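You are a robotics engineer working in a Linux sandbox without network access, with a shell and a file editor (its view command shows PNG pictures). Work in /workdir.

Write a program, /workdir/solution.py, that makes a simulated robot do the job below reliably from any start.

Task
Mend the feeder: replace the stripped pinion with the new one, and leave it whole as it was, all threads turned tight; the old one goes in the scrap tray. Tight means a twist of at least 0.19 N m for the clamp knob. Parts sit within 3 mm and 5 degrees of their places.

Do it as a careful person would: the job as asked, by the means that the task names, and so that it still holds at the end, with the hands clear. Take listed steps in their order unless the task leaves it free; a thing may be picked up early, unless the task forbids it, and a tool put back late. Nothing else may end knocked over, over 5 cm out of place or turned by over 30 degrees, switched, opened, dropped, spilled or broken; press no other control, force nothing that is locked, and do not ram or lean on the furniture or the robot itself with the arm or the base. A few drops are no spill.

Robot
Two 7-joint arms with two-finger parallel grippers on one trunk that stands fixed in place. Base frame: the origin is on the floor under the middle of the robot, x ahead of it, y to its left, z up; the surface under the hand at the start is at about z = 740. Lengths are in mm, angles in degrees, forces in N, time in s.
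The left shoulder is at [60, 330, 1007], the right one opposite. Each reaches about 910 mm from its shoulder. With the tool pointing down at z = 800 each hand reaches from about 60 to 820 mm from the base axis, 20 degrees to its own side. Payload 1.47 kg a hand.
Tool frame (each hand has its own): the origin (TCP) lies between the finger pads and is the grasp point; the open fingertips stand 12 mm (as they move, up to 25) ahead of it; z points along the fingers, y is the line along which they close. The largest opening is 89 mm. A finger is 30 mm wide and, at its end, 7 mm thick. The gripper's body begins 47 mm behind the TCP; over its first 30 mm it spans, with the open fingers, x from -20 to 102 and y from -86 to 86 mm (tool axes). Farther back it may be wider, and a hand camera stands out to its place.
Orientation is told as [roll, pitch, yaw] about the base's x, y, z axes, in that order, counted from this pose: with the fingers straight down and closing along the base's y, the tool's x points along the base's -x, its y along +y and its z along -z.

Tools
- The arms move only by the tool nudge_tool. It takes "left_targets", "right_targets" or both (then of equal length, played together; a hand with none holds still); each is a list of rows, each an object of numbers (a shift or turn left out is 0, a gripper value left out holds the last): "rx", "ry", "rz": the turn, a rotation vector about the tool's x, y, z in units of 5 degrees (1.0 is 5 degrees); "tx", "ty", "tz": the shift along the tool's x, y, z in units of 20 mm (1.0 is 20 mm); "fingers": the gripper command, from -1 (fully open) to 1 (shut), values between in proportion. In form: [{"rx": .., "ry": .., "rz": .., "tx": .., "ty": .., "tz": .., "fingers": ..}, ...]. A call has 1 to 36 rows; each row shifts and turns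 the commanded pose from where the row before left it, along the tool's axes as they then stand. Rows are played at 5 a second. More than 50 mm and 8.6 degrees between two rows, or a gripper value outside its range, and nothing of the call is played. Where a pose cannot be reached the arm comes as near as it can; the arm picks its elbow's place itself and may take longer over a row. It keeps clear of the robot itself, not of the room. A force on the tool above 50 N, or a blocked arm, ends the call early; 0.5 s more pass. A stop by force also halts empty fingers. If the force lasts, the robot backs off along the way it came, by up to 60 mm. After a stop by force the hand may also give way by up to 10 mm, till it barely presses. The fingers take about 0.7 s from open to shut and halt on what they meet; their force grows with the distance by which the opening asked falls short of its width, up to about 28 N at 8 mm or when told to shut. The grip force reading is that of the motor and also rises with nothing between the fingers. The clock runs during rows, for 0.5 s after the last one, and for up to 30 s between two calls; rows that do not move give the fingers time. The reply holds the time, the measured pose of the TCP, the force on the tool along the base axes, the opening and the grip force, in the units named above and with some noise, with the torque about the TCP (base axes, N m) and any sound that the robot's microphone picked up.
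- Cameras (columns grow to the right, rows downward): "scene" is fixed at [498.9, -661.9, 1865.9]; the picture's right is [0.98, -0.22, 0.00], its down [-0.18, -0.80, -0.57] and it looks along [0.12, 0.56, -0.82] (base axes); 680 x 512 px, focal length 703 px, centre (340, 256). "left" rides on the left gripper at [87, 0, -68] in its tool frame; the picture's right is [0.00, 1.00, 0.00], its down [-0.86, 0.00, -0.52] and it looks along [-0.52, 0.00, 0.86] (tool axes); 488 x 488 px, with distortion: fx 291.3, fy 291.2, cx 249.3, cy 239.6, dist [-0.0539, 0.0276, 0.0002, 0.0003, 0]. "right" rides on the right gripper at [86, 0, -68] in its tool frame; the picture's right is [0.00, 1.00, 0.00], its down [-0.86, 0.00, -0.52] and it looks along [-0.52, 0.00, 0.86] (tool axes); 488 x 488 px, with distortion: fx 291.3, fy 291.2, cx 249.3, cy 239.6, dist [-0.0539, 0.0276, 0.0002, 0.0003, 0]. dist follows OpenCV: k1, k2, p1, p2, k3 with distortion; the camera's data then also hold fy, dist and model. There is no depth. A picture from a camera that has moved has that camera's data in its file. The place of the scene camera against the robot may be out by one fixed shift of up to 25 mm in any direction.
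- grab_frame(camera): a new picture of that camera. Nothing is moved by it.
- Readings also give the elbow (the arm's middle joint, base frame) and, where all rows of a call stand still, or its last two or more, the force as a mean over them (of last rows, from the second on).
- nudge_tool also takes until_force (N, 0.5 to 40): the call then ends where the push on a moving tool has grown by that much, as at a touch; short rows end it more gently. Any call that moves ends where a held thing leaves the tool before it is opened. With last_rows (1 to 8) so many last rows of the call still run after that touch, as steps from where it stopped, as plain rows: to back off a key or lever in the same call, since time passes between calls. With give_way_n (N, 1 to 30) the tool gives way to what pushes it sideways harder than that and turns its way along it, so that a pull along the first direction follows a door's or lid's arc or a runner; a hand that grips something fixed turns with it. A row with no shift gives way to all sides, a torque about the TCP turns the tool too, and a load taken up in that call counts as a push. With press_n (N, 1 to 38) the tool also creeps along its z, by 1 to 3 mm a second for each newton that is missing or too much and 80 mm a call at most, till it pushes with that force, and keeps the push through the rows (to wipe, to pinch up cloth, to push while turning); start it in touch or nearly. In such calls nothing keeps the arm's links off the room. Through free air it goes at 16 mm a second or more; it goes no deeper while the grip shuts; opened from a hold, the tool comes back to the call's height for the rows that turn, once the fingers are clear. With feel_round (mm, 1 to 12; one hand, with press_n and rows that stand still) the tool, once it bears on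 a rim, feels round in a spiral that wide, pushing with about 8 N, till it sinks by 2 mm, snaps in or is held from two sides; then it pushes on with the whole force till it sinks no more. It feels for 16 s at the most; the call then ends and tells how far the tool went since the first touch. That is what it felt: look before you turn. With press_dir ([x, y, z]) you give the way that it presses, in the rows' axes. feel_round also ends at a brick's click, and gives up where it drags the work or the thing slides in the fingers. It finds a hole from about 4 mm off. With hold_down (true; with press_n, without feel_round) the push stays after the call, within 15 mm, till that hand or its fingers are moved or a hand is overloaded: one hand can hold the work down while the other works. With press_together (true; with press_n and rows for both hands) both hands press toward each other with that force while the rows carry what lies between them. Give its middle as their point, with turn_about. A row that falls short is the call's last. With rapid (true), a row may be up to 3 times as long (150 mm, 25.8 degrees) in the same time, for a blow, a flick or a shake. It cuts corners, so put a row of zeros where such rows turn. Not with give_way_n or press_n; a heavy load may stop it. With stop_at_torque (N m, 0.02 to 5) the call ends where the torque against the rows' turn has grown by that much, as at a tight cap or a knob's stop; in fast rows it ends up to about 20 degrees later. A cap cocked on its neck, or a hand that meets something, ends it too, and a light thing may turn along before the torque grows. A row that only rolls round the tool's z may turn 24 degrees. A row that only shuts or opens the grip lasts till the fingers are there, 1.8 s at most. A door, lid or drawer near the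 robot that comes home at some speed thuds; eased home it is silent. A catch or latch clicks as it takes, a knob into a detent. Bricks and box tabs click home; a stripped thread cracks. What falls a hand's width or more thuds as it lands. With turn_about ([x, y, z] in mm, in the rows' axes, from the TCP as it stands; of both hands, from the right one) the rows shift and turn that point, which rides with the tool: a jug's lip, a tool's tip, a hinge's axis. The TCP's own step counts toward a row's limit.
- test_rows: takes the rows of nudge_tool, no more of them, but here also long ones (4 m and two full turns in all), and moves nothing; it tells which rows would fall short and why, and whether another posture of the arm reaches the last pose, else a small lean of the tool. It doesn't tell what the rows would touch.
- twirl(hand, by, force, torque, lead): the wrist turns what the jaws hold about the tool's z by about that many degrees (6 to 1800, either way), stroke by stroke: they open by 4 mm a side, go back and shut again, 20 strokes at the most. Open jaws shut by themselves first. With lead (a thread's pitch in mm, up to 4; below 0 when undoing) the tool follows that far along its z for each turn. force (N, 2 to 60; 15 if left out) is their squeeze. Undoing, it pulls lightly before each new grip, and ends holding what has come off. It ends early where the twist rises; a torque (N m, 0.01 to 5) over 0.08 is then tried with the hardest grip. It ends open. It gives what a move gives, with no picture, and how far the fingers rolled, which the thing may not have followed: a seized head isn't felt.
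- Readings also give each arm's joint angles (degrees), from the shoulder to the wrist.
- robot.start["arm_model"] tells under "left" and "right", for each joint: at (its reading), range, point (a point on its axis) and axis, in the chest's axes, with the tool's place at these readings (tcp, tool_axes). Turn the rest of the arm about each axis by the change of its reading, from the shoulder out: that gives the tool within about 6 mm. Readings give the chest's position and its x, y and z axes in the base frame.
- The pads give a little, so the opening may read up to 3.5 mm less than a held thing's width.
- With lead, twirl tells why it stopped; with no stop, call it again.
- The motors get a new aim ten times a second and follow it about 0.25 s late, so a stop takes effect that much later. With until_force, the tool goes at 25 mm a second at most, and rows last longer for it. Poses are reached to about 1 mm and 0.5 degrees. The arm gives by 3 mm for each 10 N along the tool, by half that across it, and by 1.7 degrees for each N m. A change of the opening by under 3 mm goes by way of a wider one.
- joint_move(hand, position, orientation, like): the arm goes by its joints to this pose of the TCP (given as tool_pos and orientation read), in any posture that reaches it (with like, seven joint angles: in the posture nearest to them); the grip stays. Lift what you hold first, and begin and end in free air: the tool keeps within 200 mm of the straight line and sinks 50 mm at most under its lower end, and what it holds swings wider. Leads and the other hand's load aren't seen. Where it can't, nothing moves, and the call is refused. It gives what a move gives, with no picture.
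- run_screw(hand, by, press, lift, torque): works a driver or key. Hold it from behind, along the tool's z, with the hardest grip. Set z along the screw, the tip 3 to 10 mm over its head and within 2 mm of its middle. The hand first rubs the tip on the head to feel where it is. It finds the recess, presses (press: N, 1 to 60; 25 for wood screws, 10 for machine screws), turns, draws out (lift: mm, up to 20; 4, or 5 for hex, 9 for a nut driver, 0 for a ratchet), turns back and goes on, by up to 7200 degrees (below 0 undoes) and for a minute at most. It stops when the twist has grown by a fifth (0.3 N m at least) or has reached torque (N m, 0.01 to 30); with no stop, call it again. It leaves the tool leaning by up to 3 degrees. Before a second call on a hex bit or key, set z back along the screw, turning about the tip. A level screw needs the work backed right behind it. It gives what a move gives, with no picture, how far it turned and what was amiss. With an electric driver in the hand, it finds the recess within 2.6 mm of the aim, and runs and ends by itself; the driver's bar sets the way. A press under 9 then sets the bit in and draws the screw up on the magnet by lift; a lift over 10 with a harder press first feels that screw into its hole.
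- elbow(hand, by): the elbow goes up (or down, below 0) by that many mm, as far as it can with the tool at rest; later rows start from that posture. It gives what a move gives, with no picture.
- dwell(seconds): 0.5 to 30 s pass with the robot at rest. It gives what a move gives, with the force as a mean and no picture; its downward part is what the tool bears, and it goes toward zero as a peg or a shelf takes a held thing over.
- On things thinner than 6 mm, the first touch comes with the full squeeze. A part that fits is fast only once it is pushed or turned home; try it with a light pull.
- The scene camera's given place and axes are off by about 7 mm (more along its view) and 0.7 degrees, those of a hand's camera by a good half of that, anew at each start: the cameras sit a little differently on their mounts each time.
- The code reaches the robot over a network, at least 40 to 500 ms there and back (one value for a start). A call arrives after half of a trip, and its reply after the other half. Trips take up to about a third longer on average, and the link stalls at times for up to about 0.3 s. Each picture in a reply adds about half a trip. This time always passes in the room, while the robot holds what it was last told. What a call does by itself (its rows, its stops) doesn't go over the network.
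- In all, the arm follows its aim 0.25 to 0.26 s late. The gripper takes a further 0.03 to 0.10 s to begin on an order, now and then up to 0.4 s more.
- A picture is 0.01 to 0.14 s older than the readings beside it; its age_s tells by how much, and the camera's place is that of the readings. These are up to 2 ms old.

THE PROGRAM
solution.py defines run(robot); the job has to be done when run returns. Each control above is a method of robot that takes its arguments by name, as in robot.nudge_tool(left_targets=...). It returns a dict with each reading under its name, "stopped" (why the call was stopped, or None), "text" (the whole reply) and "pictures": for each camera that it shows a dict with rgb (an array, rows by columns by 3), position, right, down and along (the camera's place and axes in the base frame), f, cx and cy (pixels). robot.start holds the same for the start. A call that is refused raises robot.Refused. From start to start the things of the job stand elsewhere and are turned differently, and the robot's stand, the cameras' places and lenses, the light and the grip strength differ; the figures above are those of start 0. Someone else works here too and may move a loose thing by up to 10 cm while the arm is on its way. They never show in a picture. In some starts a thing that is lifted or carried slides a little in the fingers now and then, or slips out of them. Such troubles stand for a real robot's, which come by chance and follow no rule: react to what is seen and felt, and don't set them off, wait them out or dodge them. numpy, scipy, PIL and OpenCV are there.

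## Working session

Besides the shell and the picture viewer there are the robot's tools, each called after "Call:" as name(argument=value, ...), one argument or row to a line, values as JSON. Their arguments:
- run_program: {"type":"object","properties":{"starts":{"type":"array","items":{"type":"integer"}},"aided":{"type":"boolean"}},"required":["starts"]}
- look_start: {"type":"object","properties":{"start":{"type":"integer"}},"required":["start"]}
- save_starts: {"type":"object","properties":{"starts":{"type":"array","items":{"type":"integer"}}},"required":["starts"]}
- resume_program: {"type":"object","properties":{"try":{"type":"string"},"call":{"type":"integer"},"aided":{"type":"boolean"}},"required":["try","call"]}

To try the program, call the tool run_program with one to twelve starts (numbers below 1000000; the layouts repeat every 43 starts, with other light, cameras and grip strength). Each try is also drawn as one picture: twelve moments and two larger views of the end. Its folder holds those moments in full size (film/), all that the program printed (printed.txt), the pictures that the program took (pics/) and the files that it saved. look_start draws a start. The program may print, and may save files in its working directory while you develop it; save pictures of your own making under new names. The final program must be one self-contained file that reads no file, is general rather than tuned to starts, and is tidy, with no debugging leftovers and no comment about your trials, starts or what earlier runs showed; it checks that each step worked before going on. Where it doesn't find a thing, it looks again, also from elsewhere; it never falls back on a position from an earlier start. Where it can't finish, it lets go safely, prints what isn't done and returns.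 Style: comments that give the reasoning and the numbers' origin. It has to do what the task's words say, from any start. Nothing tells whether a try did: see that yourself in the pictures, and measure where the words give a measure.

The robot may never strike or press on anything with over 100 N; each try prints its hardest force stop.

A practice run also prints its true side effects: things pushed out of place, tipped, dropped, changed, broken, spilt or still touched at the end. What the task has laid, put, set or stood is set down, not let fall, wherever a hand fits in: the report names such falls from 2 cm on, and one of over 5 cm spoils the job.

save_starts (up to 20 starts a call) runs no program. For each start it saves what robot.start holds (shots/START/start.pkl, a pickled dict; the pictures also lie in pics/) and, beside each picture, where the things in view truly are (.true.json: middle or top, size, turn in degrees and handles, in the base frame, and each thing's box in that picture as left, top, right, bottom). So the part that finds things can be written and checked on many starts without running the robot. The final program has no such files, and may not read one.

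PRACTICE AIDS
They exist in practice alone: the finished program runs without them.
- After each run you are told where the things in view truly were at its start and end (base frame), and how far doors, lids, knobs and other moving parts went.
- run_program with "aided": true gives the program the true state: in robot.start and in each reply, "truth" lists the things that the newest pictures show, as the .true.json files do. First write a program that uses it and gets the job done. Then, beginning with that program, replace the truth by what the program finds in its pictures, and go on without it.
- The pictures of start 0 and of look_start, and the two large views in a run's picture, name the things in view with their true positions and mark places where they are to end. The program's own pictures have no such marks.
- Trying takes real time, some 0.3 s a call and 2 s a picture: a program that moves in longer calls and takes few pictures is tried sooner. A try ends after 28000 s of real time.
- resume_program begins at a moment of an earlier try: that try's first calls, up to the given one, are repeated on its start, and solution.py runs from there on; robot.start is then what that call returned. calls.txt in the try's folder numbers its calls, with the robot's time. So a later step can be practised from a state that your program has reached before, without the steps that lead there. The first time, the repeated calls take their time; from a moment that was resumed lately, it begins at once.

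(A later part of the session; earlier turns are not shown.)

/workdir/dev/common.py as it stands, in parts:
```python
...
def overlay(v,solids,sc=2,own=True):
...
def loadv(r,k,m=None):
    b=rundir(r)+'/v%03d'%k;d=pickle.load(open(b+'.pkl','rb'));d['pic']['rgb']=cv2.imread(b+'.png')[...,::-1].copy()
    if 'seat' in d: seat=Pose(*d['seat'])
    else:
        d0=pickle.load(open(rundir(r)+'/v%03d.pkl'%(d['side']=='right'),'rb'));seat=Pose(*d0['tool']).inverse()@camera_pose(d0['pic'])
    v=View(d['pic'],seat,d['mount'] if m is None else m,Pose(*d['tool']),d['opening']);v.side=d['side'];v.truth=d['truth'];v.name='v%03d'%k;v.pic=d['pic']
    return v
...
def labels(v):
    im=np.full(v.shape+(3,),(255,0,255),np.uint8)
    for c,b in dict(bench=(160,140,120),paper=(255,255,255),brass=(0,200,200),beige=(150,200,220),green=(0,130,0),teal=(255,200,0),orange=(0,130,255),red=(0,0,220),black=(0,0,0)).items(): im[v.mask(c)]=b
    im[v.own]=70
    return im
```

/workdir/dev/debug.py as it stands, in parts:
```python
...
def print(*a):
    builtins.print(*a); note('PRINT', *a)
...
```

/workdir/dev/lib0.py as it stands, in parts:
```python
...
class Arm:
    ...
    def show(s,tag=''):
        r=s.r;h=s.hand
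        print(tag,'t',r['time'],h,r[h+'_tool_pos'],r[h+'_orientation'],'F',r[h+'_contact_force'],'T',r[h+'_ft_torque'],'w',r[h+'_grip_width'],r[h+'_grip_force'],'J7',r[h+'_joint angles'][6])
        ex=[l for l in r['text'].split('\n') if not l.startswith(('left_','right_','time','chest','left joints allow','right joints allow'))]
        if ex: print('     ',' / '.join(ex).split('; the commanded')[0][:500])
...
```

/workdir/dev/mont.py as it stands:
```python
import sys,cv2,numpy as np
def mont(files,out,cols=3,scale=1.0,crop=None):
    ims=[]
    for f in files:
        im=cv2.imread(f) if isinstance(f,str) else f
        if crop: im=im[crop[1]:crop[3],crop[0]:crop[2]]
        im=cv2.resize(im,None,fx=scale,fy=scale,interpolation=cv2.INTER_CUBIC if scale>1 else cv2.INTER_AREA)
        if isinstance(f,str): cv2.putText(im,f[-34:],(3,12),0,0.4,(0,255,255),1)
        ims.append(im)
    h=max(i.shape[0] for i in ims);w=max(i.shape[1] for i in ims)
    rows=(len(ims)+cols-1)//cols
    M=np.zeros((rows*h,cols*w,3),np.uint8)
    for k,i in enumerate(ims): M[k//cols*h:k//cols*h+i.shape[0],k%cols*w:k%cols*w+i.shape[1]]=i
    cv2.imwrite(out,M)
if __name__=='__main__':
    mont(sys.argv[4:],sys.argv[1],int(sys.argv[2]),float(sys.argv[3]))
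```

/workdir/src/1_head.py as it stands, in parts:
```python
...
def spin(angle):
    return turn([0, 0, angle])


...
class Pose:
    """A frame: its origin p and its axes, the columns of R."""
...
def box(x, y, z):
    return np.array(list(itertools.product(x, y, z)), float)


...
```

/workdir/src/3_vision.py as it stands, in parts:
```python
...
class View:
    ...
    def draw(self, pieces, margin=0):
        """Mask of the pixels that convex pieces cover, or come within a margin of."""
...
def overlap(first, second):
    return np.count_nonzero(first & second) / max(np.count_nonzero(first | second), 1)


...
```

```bash
cd /workdir; cat runs/014_start1/log.txt | cut -c1-260 | head -120
```

```text
[0 0s] STEP finding the feeder, the new pinion and the tray
[4 11s] spot v000 0.77 (array([603.3 ,   2.41, 740.  ]), 90)
[4 11s] card 100 None
[22 42s] calibrate [604.93   0.3  740.57  89.82   6.03   2.21  -2.75  -0.01  -0.25  -0.26   0.17   0.     0.     0.     0.     0.     0.  ] [0.73 0.43 0.75 0.59]
[22 42s] card 373.0 (array([765., -35., 740.]), 6)
[41 81s] calibrate [605.06   0.25 740.06  90.02   6.02   1.82  -2.93   0.43  -0.22  -0.13   0.03   2.27  -1.25   6.19  -0.43   0.17  -0.02] [0.73 0.43 0.68 0.66]
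[41 81s] card 454.0 (array([765., -35., 740.]), 6)
[47 96s] recognise scrap tray [(0, 740.0, 0.77, 0.86)]
[47 96s]    found scrap tray true ([528.0, -205.0, 755.0], -83.0, 0) err [-1.7 -0.7  0. ] yaw -0.5 tilt 0.0
[53 106s] recognise new pinion [(0, 740.0, 0.81, 0.84), (90, 740.0, 0.22, 0.47), (90, 740.0, 0.2, 0.44), (112, 740.0, 0.33, 0.53), (112, 740.0, 0.22, 0.47), (180, 740.0, 0.33, 0.51)]
[53 106s] bore -14.98
[53 106s]    found new pinion true ([702.0, 166.0, 753.0], 166.0, 0) err [-0.8  0.4  0. ] yaw -0.1 tilt 0.0
[53 106s] STEP taking the first knob off
[61 183s] twirl -850 None -850.0 [605.1 -65.9 873.5]
[64 259s] twirl -850 None -850.0 [605.1 -65.2 875.1]
[67 306s] twirl -850 it has come off its thread and is still held -610.0 [605.  -65.4 878.9]
[72 314s]    in hand v017 clamp knob open 25.4 share 0.79 moved [0.77 0.   1.59] [-0.   -1.25 -4.87] | prior true ([499.0, -66.0, 791.0], -25.0, 0) err [ 0.5 -0.4  1.9] yaw -5.2 tilt 0.3 | fit err [0.1 0.2 0.3] yaw -0.3 tilt 1.5
[74 319s] set down clamp knob 1.9
[79 323s] confirm clamp knob v018 1.0 [-0.3   0.67  0.  ]
[79 323s]    confirmed clamp knob true ([501.0, -64.0, 748.0], -25.0, 0) err [-0.2  0.3  0. ] yaw -1.3 tilt 0.0
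[79 323s] STEP taking the second knob off
[85 404s] twirl -850 None -850.0 [605.4  66.4 873.6]
[89 480s] twirl -850 None -850.0 [605.   66.2 875.3]
[92 518s] twirl -850 it has come off its thread and is still held -480.0 [605.1  66.2 878. ]
[97 524s]    in hand v019 clamp knob open 25.7 share 1.0 moved [-0.18  0.    1.98] [ 0.   -0.02  4.26] | prior true ([525.0, 129.0, 791.0], -105.0, 0) err [ 0.5 -0.4  1.7] yaw 6.0 tilt 0.1 | fit err [ 0.6 -0.5 -0.3] yaw 1.7 tilt 0.1
[99 529s] set down clamp knob 1.8
[104 533s] confirm clamp knob v020 1.0 [-0.37  0.49  0.  ]
[104 533s]    confirmed clamp knob true ([524.0, 131.0, 748.0], -105.0, 0) err [ 0.1 -0.2  0. ] yaw 5.8 tilt 0.0
[104 533s] STEP taking the bridge off
[104 533s] plan gear bridge 3 left [605.06   0.25 856.06   0.    -0.     0.    90.02] [435.    40.   768.     0.    -0.     0.    90.02]
[118 556s]    in hand v022 gear bridge open 26.2 share 0.95 moved [-0.08  0.   -0.16] [ 0.    0.07 -0.02] | prior true ([436.0, 40.0, 792.0], -90.0, 0) err [-0.1  0.5 -0.4] yaw 0.0 tilt 0.0 | fit err [-0.1  0.6 -0.3] yaw 0.0 tilt 0.1
[120 561s] set down gear bridge 0.1
[125 565s] confirm gear bridge v023 0.9 [ 0.11 -0.08  0.  ]
[125 565s]    confirmed gear bridge true ([434.0, 39.0, 748.0], -90.0, 0) err [0.4 0.3 0. ] yaw 0.1 tilt 0.0
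[125 565s] STEP putting the old pinion in the tray
[125 565s] plan stripped pinion 101 right [ 605.05   30.25  838.06    0.     -0.      0.   -119.98] [ 526.33 -205.67  784.      0.     -0.      0.   -119.98]
[141 596s]    in hand v025 stripped pinion open 16.9 share 0.53 moved [ 0.06 -0.   -0.06] [0.   0.31 0.02] | prior true ([528.0, -205.0, 802.0], -90.0, 0) err [-0.3 -0.2  0.4] yaw 0.0 tilt 0.1 | fit err [-0.3 -0.1  0.4] yaw -0.0 tilt 0.3
[141 596s] confirm scrap tray v025 0.44 [ 0.03 -0.46  0.  ]
[141 596s]    confirmed scrap tray true ([528.0, -205.0, 755.0], -83.0, 0) err [-1.7 -0.7  0. ] yaw -0.5 tilt 0.0
[141 596s] PRINT Trying again: the scrap tray is no longer where it was.
[145 602s]    in hand v026 stripped pinion open 16.9 share 0.62 moved [-0.41 -0.    0.49] [ 0.   -0.45  0.49] | prior true ([396.0, -215.0, 796.0], -90.0, 0) err [0.1 0.4 0.3] yaw 0.0 tilt 0.1 | fit err [-0.1  0.1 -0.2] yaw -0.5 tilt 0.5
[147 607s] set down stripped pinion 0.0
[152 612s] confirm stripped pinion v027 0.54 [0.07 0.07 0.  ]
[152 612s]    confirmed stripped pinion true ([395.0, -214.0, 753.0], -90.0, 0) err [-0.2  0.1  0. ] yaw 0.1 tilt 0.1
[162 627s] recognise scrap tray [(0, 740.0, 0.43, 0.69)]
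[162 627s] recognise scrap tray [(5, 740.3, 0.72, 0.83)]
[162 627s]    found scrap tray true ([528.0, -205.0, 755.0], -83.0, 0) err [1.9 1.7 6.9] yaw -0.7 tilt 5.4
[171 641s] recognise stripped pinion [(0, 740.0, 0.57, 0.68), (90, 740.0, 0.1, 0.38), (90, 740.0, 0.14, 0.39), (112, 740.0, 0.17, 0.42), (112, 740.0, 0.23, 0.45), (180, 740.0, 0.19, 0.42)]
[171 641s] recognise stripped pinion [(0, 740.2, 0.58, 0.68), (89, 733.0, 0.2, 0.45), (90, 733.2, 0.26, 0.48), (118, 734.3, 0.28, 0.49), (121, 737.3, 0.22, 0.45), (173, 732.3, 0.27, 0.5)]
[171 641s] bore -18.69
[171 641s]    found stripped pinion true ([395.0, -214.0, 753.0], -90.0, 0) err [-0.4 -0.2  0.2] yaw -0.9 tilt 0.2
[171 641s] plan stripped pinion 6 right [ 394.63 -214.17  780.22    0.     -0.      0.    -60.9 ] [ 529.12 -202.07  784.06    0.     -0.      0.    -60.9 ]
[175 648s] confirm stripped pinion v034 0.59 [0.13 0.37 0.  ]
[175 648s]    confirmed stripped pinion true ([395.0, -214.0, 753.0], -90.0, 0) err [-0.2  0.2  0.2] yaw -0.5 tilt 0.2
[184 660s]    in hand v035 stripped pinion open 17.2 share 0.37 moved [-0.67  0.    0.95] [-0.    0.26 -0.89] | prior true ([530.0, -202.0, 802.0], -91.0, 0) err [-0.6 -0.3  0.2] yaw -0.0 tilt 0.2 | fit err [-0.3 -0.9 -0.7] yaw 0.9 tilt 0.0
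[184 660s] confirm scrap tray v035 0.68 [-4.28 -0.27  0.  ]
[184 660s]    confirmed scrap tray true ([528.0, -205.0, 755.0], -83.0, 0) err [-2.4  1.4  6.9] yaw -1.2 tilt 5.4
[186 665s] set down stripped pinion 0.2
[191 670s] confirm stripped pinion v036 0.21 [ 0.48 -0.32  0.  ]
[191 670s]    confirmed stripped pinion true ([530.0, -202.0, 757.0], -90.0, 0) err [-0.2  0.2  0.1] yaw -0.9 tilt 0.2
[201 685s] recognise stripped pinion [(0, 740.0, 0.16, 0.39), (90, 740.0, 0.16, 0.38), (90, 740.0, 0.19, 0.39), (112, 740.0, 0.24, 0.42), (112, 740.0, 0.16, 0.36), (180, 740.0, 0.17, 0.38)]
[201 685s] recognise stripped pinion [(3, 754.3, 0.13, 0.33), (89, 746.9, 0.17, 0.35), (75, 738.5, 0.21, 0.39), (116, 744.3, 0.2, 0.39), (108, 748.3, 0.14, 0.34), (170, 740.4, 0.18, 0.38)]
[213 710s] recognise stripped pinion [(0, 740.0, 0.18, 0.39), (90, 740.0, 0.18, 0.38), (90, 740.0, 0.17, 0.37), (112, 740.0, 0.23, 0.41), (112, 740.0, 0.16, 0.34), (180, 740.0, 0.17, 0.37)]
[213 710s] recognise stripped pinion [(1, 754.7, 0.13, 0.33), (85, 744.5, 0.15, 0.34), (83, 741.3, 0.23, 0.39), (117, 744.3, 0.21, 0.38), (109, 748.5, 0.15, 0.33), (171, 740.1, 0.19, 0.38)]
[264 805s] recognise stripped pinion [(0, 740.0, 0.07, 0.29), (90, 740.0, 0.05, 0.26), (90, 740.0, 0.11, 0.3), (112, 740.0, 0.14, 0.32), (112, 740.0, 0.03, 0.25), (180, 740.0, 0.01, 0.24)]
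[264 805s] recognise stripped pinion [(17, 732.5, 0.13, 0.34), (83, 737.8, 0.05, 0.26), (92, 740.5, 0.05, 0.26), (136, 742.2, 0.07, 0.24), (84, 745.0, 0.09, 0.26), (175, 739.5, 0.03, 0.25)]
[276 834s] recognise stripped pinion [(90, 740.0, 0.2, 0.13), (90, 740.0, 0.12, 0.1), (112, 740.0, 0.23, 0.16), (112, 740.0, 0.11, 0.09), (180, 740.0, 0.13, 0.11)]
[276 834s] recognise stripped pinion [(9, 753.7, 0.16, 0.12), (80, 737.5, 0.32, 0.2), (108, 751.0, 0.39, 0.24), (80, 737.8, 0.32, 0.2), (67, 756.1, 0.37, 0.22), (170, 740.1, 0.12, 0.11)]
[300 875s] recognise stripped pinion [(0, 740.0, 0.21, 0.18), (90, 740.0, 0.18, 0.17), (90, 740.0, 0.19, 0.17), (112, 740.0, 0.11, 0.13), (112, 740.0, 0.21, 0.18), (180, 740.0, 0.13, 0.14)]
[300 875s] recognise stripped pinion [(13, 740.6, 0.17, 0.16), (94, 735.2, 0.25, 0.21), (83, 739.7, 0.2, 0.18), (121, 739.0, 0.19, 0.17), (99, 736.9, 0.26, 0.21), (166, 736.0, 0.2, 0.18)]
[312 898s] PRINT Trying again: the stripped pinion was not found.
[323 919s] recognise stripped pinion [(0, 740.0, 0.27, 0.46), (90, 740.0, 0.14, 0.37), (90, 740.0, 0.19, 0.4), (112, 740.0, 0.11, 0.35), (112, 740.0, 0.2, 0.4), (180, 740.0, 0.25, 0.44)]
[323 919s] recognise stripped pinion [(6, 746.0, 0.34, 0.5), (79, 733.4, 0.19, 0.4), (82, 742.6, 0.14, 0.35), (115, 743.8, 0.11, 0.34), (128, 742.3, 0.11, 0.33), (177, 740.8, 0.21, 0.42)]
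[339 950s] recognise stripped pinion [(0, 740.0, 0.21, 0.41), (90, 740.0, 0.15, 0.37), (90, 740.0, 0.15, 0.37), (112, 740.0, 0.18, 0.39), (112, 740.0, 0.19, 0.38), (180, 740.0, 0.21, 0.41)]
[339 950s] recognise stripped pinion [(6, 747.0, 0.13, 0.37), (78, 735.0, 0.16, 0.38), (72, 733.0, 0.24, 0.41), (105, 741.5, 0.21, 0.4), (102, 738.9, 0.14, 0.35), (171, 739.5, 0.21, 0.41)]
[348 964s] recognise stripped pinion [(0, 740.0, 0.15, 0.32), (90, 740.0, 0.06, 0.22), (90, 740.0, 0.08, 0.25), (112, 740.0, 0.07, 0.24), (112, 740.0, 0.02, 0.21), (180, 740.0, 0.1, 0.27)]
[348 964s] recognise stripped pinion [(18, 739.3, 0.03, 0.23), (59, 739.1, 0.03, 0.19), (74, 736.4, 0.05, 0.23), (97, 740.9, 0.09, 0.25), (99, 750.6, 0.04, 0.19), (140, 727.0, 0.03, 0.23)]
[384 1039s] recognise stripped pinion [(0, 740.0, 0.04, 0.27), (90, 740.0, 0.06, 0.27), (90, 740.0, 0.04, 0.26), (112, 740.0, 0.14, 0.32), (112, 740.0, 0.02, 0.24), (180, 740.0, 0.02, 0.24)]
[384 1039s] recognise stripped pinion [(18, 739.5, 0.05, 0.27), (92, 740.9, 0.03, 0.25), (103, 740.7, 0.01, 0.22), (135, 743.2, 0.08, 0.24), (112, 747.8, 0.01, 0.22), (176, 743.4, 0.04, 0.24)]
[391 1058s] recognise stripped pinion [(0, 740.0, 0.2, 0.14), (90, 740.0, 0.31, 0.2), (90, 740.0, 0.18, 0.13), (112, 740.0, 0.22, 0.15), (112, 740.0, 0.12, 0.1), (180, 740.0, 0.15, 0.12)]
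[391 1058s] recognise stripped pinion [(7, 739.0, 0.23, 0.16), (92, 737.9, 0.4, 0.24), (80, 732.9, 0.23, 0.16), (110, 743.4, 0.19, 0.13), (108, 745.7, 0.19, 0.14), (171, 733.6, 0.19, 0.14)]
[436 1155s] recognise stripped pinion [(0, 740.0, 0.19, 0.18), (90, 740.0, 0.11, 0.15), (90, 740.0, 0.16, 0.18), (112, 740.0, 0.21, 0.21), (112, 740.0, 0.28, 0.23), (180, 740.0, 0.15, 0.17)]
[436 1155s] recognise stripped pinion [(6, 741.6, 0.22, 0.2), (91, 736.0, 0.2, 0.2), (85, 742.3, 0.17, 0.18), (113, 741.5, 0.22, 0.21), (110, 742.4, 0.26, 0.22), (170, 737.8, 0.2, 0.2)]
[442 1168s] PRINT Trying again: the stripped pinion was not found.
[442 1168s] PRINT Stopped because the stripped pinion was not found. Not done: putting the old pinion in the tray; fitting the new pinion; putting the bridge back; tightening the first knob; tightening the second knob.
[445 1179s] real time 835 cpu 48 pics 117
```

```bash
cd /workdir && cat runs/014_start5/log.txt | cut -c1-200 | head -30; sed -n '/STEP taking the first/,$p' runs/014_start7/log.txt | grep -v "confirmed\|plan " | cut -c1-230; cd dev; cat > show.py <<'E'
from common import *
# show.py run start k...   pictures over their colour labels
r=(int(sys.argv[1]),int(sys.argv[2]));V=[loadv(r,int(k)) for k in sys.argv[3:]]
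mont([overlay(v,[],1) for v in V]+[labels(v) for v in V],'/workdir/dev/m1.png',len(V))
E
python3 show.py 14 1 25 27 36 39
```

```text
[0 0s] STEP finding the feeder, the new pinion and the tray
[4 11s] spot v000 0.81 (array([656.  , -56.35, 740.  ]), 90)
[4 11s] card 100 None
[22 40s] calibrate [655.04 -49.69 740.13  90.06   6.03  -4.83   1.61   4.45   0.49  -0.26   0.08   0.     0.     0.     0.     0.     0.  ] [0.75 0.45 0.77 0.66]
[22 40s] card 460.0 (array([840.,  75., 740.]), 0)
[41 79s] calibrate [655.02 -49.81 739.93  89.97   6.01  -4.66   1.49   4.53   0.49  -0.32   0.15   0.24  -0.26   0.7    0.35   0.3    0.38] [0.72 0.43 0.73 0.74]
[41 79s] card 456.0 (array([840.,  70., 740.]), 0)
[47 91s] recognise scrap tray [(0, 740.0, 0.7, 0.82)]
[47 91s]    found scrap tray true ([548.0, -148.0, 755.0], -78.0, 0) err [-2.3 -0.9  0. ] yaw 0.1 tilt 0.0
[114 202s] PRINT Stopped because the new pinion was not found. Not done: finding the feeder, the new pinion and the tray; taking the first knob off; taking the second knob off; taking the bridge off; 
[118 216s] real time 144 cpu 13 pics 37
[53 106s] STEP taking the first knob off
[59 184s] twirl -850 None -840.0 [ 605.4 -116.2  873.3]
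[62 258s] twirl -850 None -850.0 [ 604.5 -115.5  874.2]
[66 305s] twirl -850 it has come off its thread and is still held -620.0 [ 603.7 -115.4  877.3]
[71 314s]    in hand v017 clamp knob open 25.5 share 0.97 moved [-0.72  0.    0.33] [-0.   -0.64 -5.49] | prior true ([500.0, -131.0, 793.0], -25.0, 0) err [-1.   0.9  0.4] yaw -5.2 tilt 0.1 | fit err [-0.7  0.3  0.1] yaw 0.3 tilt
[73 319s] set down clamp knob 0.7
[78 324s] confirm clamp knob v018 0.97 [ 0.56 -0.49  0.  ]
[78 324s] STEP taking the second knob off
[88 408s] twirl -850 None -850.0 [605.5  16.8 872.9]
[90 482s] twirl -850 None -850.0 [605.   16.3 874.9]
[94 520s] twirl -850 it has come off its thread and is still held -480.0 [605.5  16.5 877.4]
[99 527s]    in hand v019 clamp knob open 25.7 share 0.98 moved [-0.03  0.    0.98] [-0.   -0.44  4.4 ] | prior true ([558.0, 91.0, 792.0], -104.0, 0) err [ 0.2 -0.8  0.9] yaw 5.5 tilt 0.1 | fit err [ 0.2 -0.8 -0.1] yaw 1.1 tilt 0
[101 532s] set down clamp knob 1.0
[106 536s] confirm clamp knob v020 1.0 [-0.09  0.28  0.  ]
[106 536s] STEP taking the bridge off
[121 566s]    in hand v022 gear bridge open 26.0 share 0.67 moved [-0.5  -0.    3.02] [0.   2.11 0.07] | prior true ([439.0, 49.0, 794.0], -90.0, 0) err [ 0.2 -0.  -0.3] yaw -0.1 tilt 0.0 | fit err [ 0.2 -0.6 -3.3] yaw -0.2 tilt 2
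[123 569s] EVENT stopped in row 1 (right hand): the held thing left the tool; the commanded pose is now the measured one
[123 569s] PRINT Trying again: a part slipped out of the fingers.
[135 588s] recognise gear bridge [(0, 740.0, 0.86, 0.89), (180, 740.0, 0.77, 0.82)]
[135 588s]    found gear bridge true ([440.0, 50.0, 748.0], -90.0, 0) err [-0.5 -0.4  0. ] yaw -0.4 tilt 0.0
[135 588s] STEP putting the old pinion in the tray
[148 610s]    in hand v027 stripped pinion open 17.0 share 0.42 moved [-0.47  0.    0.3 ] [ 0.    0.29 -2.49] | prior true ([541.0, -252.0, 802.0], -90.0, 0) err [ 0.2 -0.1  0.3] yaw -0.2 tilt 0.0 | fit err [ 0.  -0.5 -0. ] yaw 2.
[148 610s] confirm scrap tray v027 0.11 [ 1.82 -0.33  0.  ]
[148 610s] PRINT Trying again: the scrap tray is no longer where it was.
[152 617s]    in hand v028 stripped pinion open 17.0 share 0.59 moved [-0.51  0.    0.43] [-0.    0.23 -0.57] | prior true ([396.0, -236.0, 799.0], -90.0, 1) err [-0.5 -0.1 -0.3] yaw -0.1 tilt 0.3 | fit err [-0.7 -0.6 -0.7] yaw 0.
[154 622s] set down stripped pinion 0.1
[159 626s] confirm stripped pinion v029 0.48 [ 0.07 -0.29  0.  ]
[169 640s] recognise scrap tray [(0, 740.0, 0.49, 0.71)]
[169 640s]    found scrap tray true ([543.0, -251.0, 755.0], -73.0, 0) err [3.1 0.7 0. ] yaw -0.6 tilt 0.0
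[178 655s] recognise stripped pinion [(0, 740.0, 0.54, 0.67), (90, 740.0, 0.19, 0.42), (90, 740.0, 0.14, 0.4), (112, 740.0, 0.2, 0.43), (112, 740.0, 0.18, 0.43), (180, 740.0, 0.19, 0.43)]
[178 655s] recognise stripped pinion [(1, 740.5, 0.56, 0.67), (96, 735.1, 0.29, 0.51), (85, 732.7, 0.26, 0.48), (123, 733.4, 0.28, 0.49), (127, 736.9, 0.25, 0.47), (173, 731.8, 0.27, 0.51)]
[178 655s] bore -11.08
[178 655s]    found stripped pinion true ([395.0, -234.0, 753.0], -90.0, 0) err [ 0.6 -0.5  0.8] yaw -0.1 tilt 1.0
[182 661s] confirm stripped pinion v036 0.48 [-0.    0.67  0.  ]
[190 673s]    in hand v037 stripped pinion open 17.1 share 0.45 moved [-1.05 -0.    0.78] [0.   0.32 0.59] | prior true ([546.0, -250.0, 800.0], -91.0, 1) err [ 0.6 -0.   0.9] yaw 0.9 tilt 1.3 | fit err [ 0.  -1.   0.1] yaw 0.4 ti
[190 673s] confirm scrap tray v037 0.67 [-2.94 -1.67  0.  ]
[192 678s] set down stripped pinion 0.3
[197 682s] confirm stripped pinion v038 0.3 [-0.71 -0.66  0.  ]
[207 697s] recognise stripped pinion [(0, 740.0, 0.25, 0.45), (90, 740.0, 0.1, 0.36), (90, 740.0, 0.09, 0.35), (112, 740.0, 0.18, 0.4), (112, 740.0, 0.23, 0.43), (180, 740.0, 0.21, 0.43)]
[207 697s] recognise stripped pinion [(2, 744.2, 0.38, 0.53), (79, 736.4, 0.12, 0.36), (93, 742.0, 0.13, 0.37), (106, 743.4, 0.14, 0.38), (102, 738.9, 0.18, 0.39), (179, 740.9, 0.19, 0.41)]
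[207 697s] bore -11.4
[207 697s]    found stripped pinion true ([546.0, -250.0, 757.0], -91.0, 0) err [-0.5 -0.5  0.6] yaw 0.5 tilt 1.7
[207 697s] STEP fitting the new pinion
[211 707s] confirm new pinion v042 0.92 [ 0.11 -0.14  0.  ]
[219 720s]    in hand v043 new pinion open 17.3 share 0.9 moved [-0.05 -0.    0.  ] [-0.   -0.62 -0.58] | prior true ([606.0, -19.0, 857.0], 90.0, 0) err [-0.2  0.1  0.3] yaw 0.2 tilt 0.2 | fit err [-0.2  0.1  0.3] yaw 0.8 tilt 0.
[225 730s] sink [ 0.21  0.2  -0.19] [-3.1 -0.8  4.9]
[230 735s] seated new pinion v044 0.89 [ 0.   0.  -0.1]
[230 735s]    seated new pinion true ([605.0, -20.0, 811.0], 90.0, 0) err [0.1 0.2 0.1] yaw -0.0 tilt 0.0
[230 735s] STEP putting the bridge back
[234 741s] confirm gear bridge v045 0.73 [ 0.45 -0.09  0.  ]
[245 756s]    in hand v046 gear bridge open 26.2 share 0.68 moved [-0.25  0.    2.9 ] [0.   2.18 0.11] | prior true ([605.0, -50.0, 882.0], -90.0, 0) err [ 0.3  0.4 -0.3] yaw -0.2 tilt 0.0 | fit err [ 0.3  0.1 -3.2] yaw -0.3 tilt 
[249 764s] sink [ 0.38  0.64 -0.09] [-3.1 -2.3  6. ]
[254 769s] seated gear bridge v047 0.6 [ 0.   0.  -5.5]
[254 769s]    seated gear bridge true ([606.0, -49.0, 836.0], -90.0, 0) err [-1.  -0.8  0.1] yaw -0.1 tilt 0.0
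[264 782s] recognise gear bridge []
[264 782s] recognise gear bridge [(1, 826.9, 0.82, 0.77), (74, 813.6, 0.45, 0.52), (106, 814.5, 0.38, 0.47), (178, 818.6, 0.81, 0.76)]
[264 782s]    found gear bridge true ([606.0, -49.0, 836.0], -90.0, 0) err [-0.8  0.  -0.2] yaw -0.3 tilt 1.2
[264 782s] STEP tightening the first knob
[269 795s] confirm clamp knob v051 0.95 [-0.16  0.09  0.  ]
[276 806s]    in hand v052 clamp knob open 25.5 share 1.0 moved [-1.08 -0.    0.55] [ 0.   -0.8  -5.73] | prior true ([604.0, 17.0, 894.0], -100.0, 0) err [-0.2 -0.1  0.2] yaw 10.0 tilt 0.2 | fit err [-0.2 -1.2 -0.3] yaw -14.3 til
[283 815s] sink [0.07 0.13 0.01] [-0.5  0.9 -0.4]
[284 822s] feel stopped in row 3 (left hand): it sank and bears again, or is held from two sides; the commanded pose is now the measured one [604.9  16.1 871.8]
[285 828s] first turn [ 0.07  0.73 -1.29] [605.2   16.6  870.9    0.19   0.12  -0.    60.  ] [0.7 1.5 4.2]
[287 831s] pull 2.7 [-0.1 -0.1  0.1]
[291 874s] twirl 540 None 540.0 [605.1  16.2 870.6]
[293 913s] twirl 540 None 540.0 [605.4  16.9 870.3]
[298 956s] twirl 540 None 540.0 [605.   16.2 871.4]
[299 992s] twirl 540 the twist at the wrist rose to the torque asked for 350.0 [604.9  16.3 871.4]
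[303 996s] seated clamp knob v053 0.59 [ 0.    0.   -0.04]
[303 996s]    seated clamp knob true ([605.0, 16.0, 843.0], -128.0, 0) err [0.1 0.2 0.1] yaw 7.9 tilt 0.0
[303 996s] STEP tightening the second knob
[308 1010s] confirm clamp knob v054 0.96 [-0.33 -0.06  0.  ]
[315 1021s]    in hand v055 clamp knob open 25.8 share 0.97 moved [-0.85  0.    0.61] [ 0.   -0.2  -1.11] | prior true ([604.0, -116.0, 893.0], -29.0, 0) err [ 0.6 -0.4  0. ] yaw -0.9 tilt 0.3 | fit err [ 1.  -1.2 -0.6] yaw 0.2 ti
[318 1027s] sink [0.17 0.09 0.01] [0.4 0.4 0. ]
[319 1044s] feel None [ 605.2 -115.8  870.1]
[320 1050s] first turn [ 0.27  0.19 -3.29] [ 605.2 -115.7  869.4    0.6    0.1   -0.  -269.8] [ 0.8 -1.9  4.9]
[322 1053s] pull 4.4 [0.  0.1 0.1]
[328 1098s] twirl 540 None 540.0 [ 605.  -116.4  871.5]
[329 1137s] twirl 540 None 540.0 [ 605.2 -114.9  869.3]
[332 1178s] twirl 540 None 540.0 [ 605.8 -116.1  870.7]
[336 1216s] twirl 540 the twist at the wrist rose to the torque asked for 355.0 [ 605.6 -115.9  871.3]
[340 1220s] seated clamp knob v056 0.82 [ 0.    0.   -0.27]
[340 1220s]    seated clamp knob true ([605.0, -116.0, 843.0], -58.0, 0) err [-0.1  0.2  0.1] yaw -2.1 tilt 0.0
[340 1220s] PRINT The feeder is mended.
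[341 1226s] real time 976 cpu 23 pics 57
```

View /workdir/dev/m1.png

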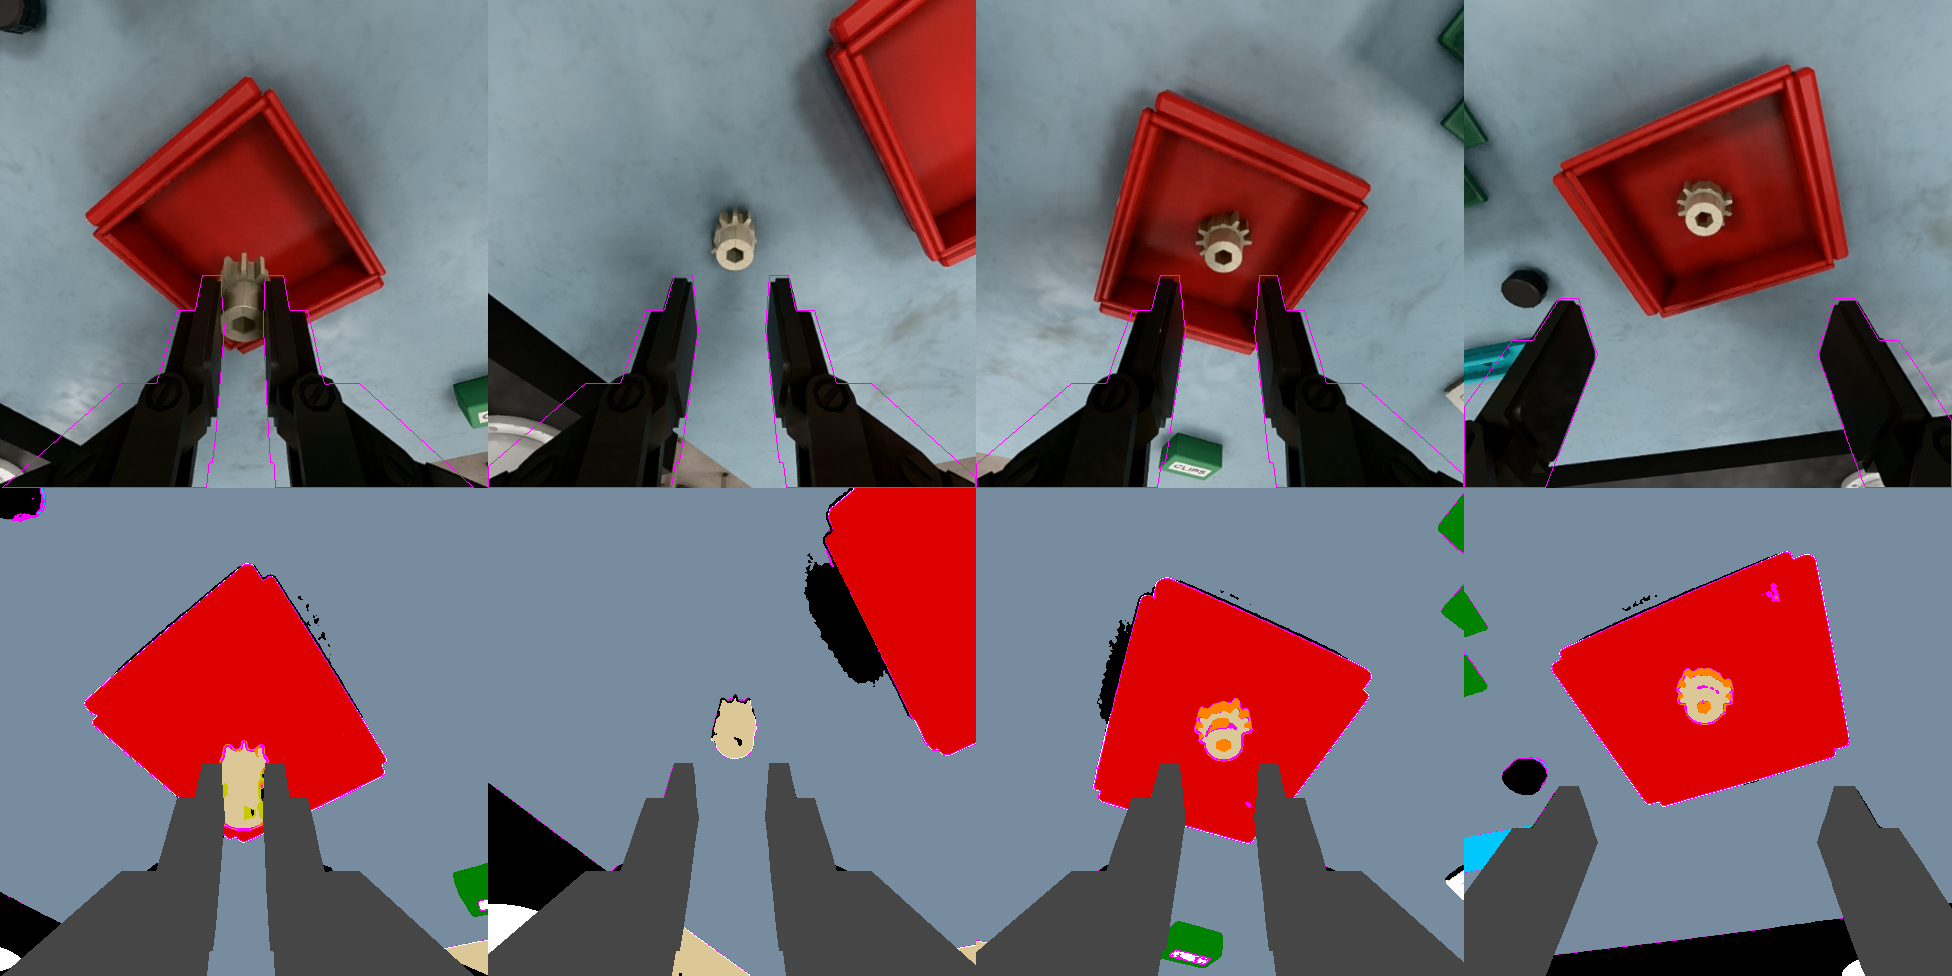

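```bash
cd /workdir/dev; grep -A1 -E "nudge" ../runs/014_start5/trace.txt | grep nudge | sed -n 17,26p | cut -c1-150; cat > t9.py <<'E'
from common import *
V=[loadv((14,7),k) for k in (22,47)]+[loadv((14,5),k) for k in (15,16)]
mont([overlay(v,[],1) for v in V]+[labels(v) for v in V],'m1.png',4)
# tray model
V=[loadv((14,s),k) for s,ks in ((1,(13,14,25,36,39)),(7,(13,14,27,38)),(5,(13,14))) for k in ks]
P=[[Pose(np.array(t['centre'])-[0,0,15],spin(t['yaw'])) for t in v.truth if t['name']=='scrap tray' and 'centre' in t][0] for v in V]
def model(q): return [box((-q[0],q[0]),(-q[1],q[1]),(0,30)),box((-q[2],q[2]),(-q[3],q[3]),(q[4],q[5])),box((-q[6],q[6]),(-q[7],q[7]),(26,30))]
from scipy.optimize import minimize
M=[cv2.resize((v.rgb[...,0]>1.25*v.rgb[...,2]).astype(np.uint8),None,fx=1,fy=1)>0 for v in V]
def cost(q): return -np.mean([overlap(v.draw([p(x) for x in model(q)])&~v.own,m&~v.own&v.draw([p(box((-70,70),(-56,56),(-3,34)))])) for v,p,m in zip(V,P,M)])
r=minimize(cost,[55,50,64,46,24,29,56,51],method='Powell',options=dict(xtol=.02,ftol=1e-4,maxfev=700));print(r.x,r.fun)
E
python3 t9.py
```

```text
45 90.2 nudge r targ=18 [569.8,-138.6,930.2] [-0.1,0.2,-164.8] [0.0,0.3,-1.2] [-0.01,0.03,-0.02] 88.7 0.0 J [63, 22, -48, 102, 19, 63, -7] 
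48 95.2 nudge r targ=14 [739.6,18.2,877.6] [0.0,20.1,-165.2] [0.2,0.0,-1.0] [0.02,0.02,-0.02] 88.7 0.0 J [48, 58, -36, 59, 32, 52, 0] 
51 97.8 nudge r targ=3 [739.5,17.1,878.3] [0.0,20.2,-165.2] [-0.5,0.3,-0.1] [0.01,-0.02,-0.01] 88.7 0.0 J [48, 57, -36, 60, 32, 52, 0] 
54 102.2 nudge r targ=11 [598.8,-64.3,971.1] [0.1,-0.4,-164.9] [-0.5,-0.4,0.5] [0.02,0.01,0.05] 88.7 0.1 J [57, 32, -43, 80, 22, 76, -2] 
57 105.4 nudge r targ=6 [531.6,-64.4,972.2] [-0.2,0.0,-164.9] [0.5,0.0,0.2] [0.03,-0.03,-0.02] 88.7 0.1 J [71, 19, -48, 99, 15, 69, 4] 
60 109.2 nudge r targ=9 [669.7,-67.2,969.8] [-0.1,-0.1,-164.8] [0.4,0.4,-0.5] [-0.01,0.01,0.01] 88.7 0.0 J [42, 48, -38, 54, 28, 86, -3] 
63 113.2 nudge r targ=10 [525.4,-13.1,969.2] [-0.2,0.0,-165.3] [0.3,-0.5,-0.1] [0.03,0.0,0.03] 88.7 0.1 J [71, 24, -45, 93, 18, 70, 8] 
66 116.6 nudge r targ=7 [600.3,45.1,971.3] [0.4,0.3,-164.9] [0.5,0.1,-0.2] [0.04,-0.02,-0.03] 88.7 0.0 J [55, 46, -39, 57, 27, 84, 8] 
69 121.2 nudge r targ=13 [688.6,-150.1,945.7] [-0.1,-0.3,-165.3] [-0.1,0.1,-0.6] [-0.01,-0.02,0.01] 88.7 0.1 J [38, 46, -40, 63, 28, 81, -12] 
72 125.3 nudge r targ=10 [723.7,-8.5,945.1] [0.1,19.9,-164.8] [-0.4,0.3,0.3] [0.0,-0.03,0.01] 88.7 0.1 J [51, 48, -40, 66, 31, 56, -2] 
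[54.76 49.51 63.98 49.47 20.91 28.2  54.53 53.87] -0.9844523140916667
```

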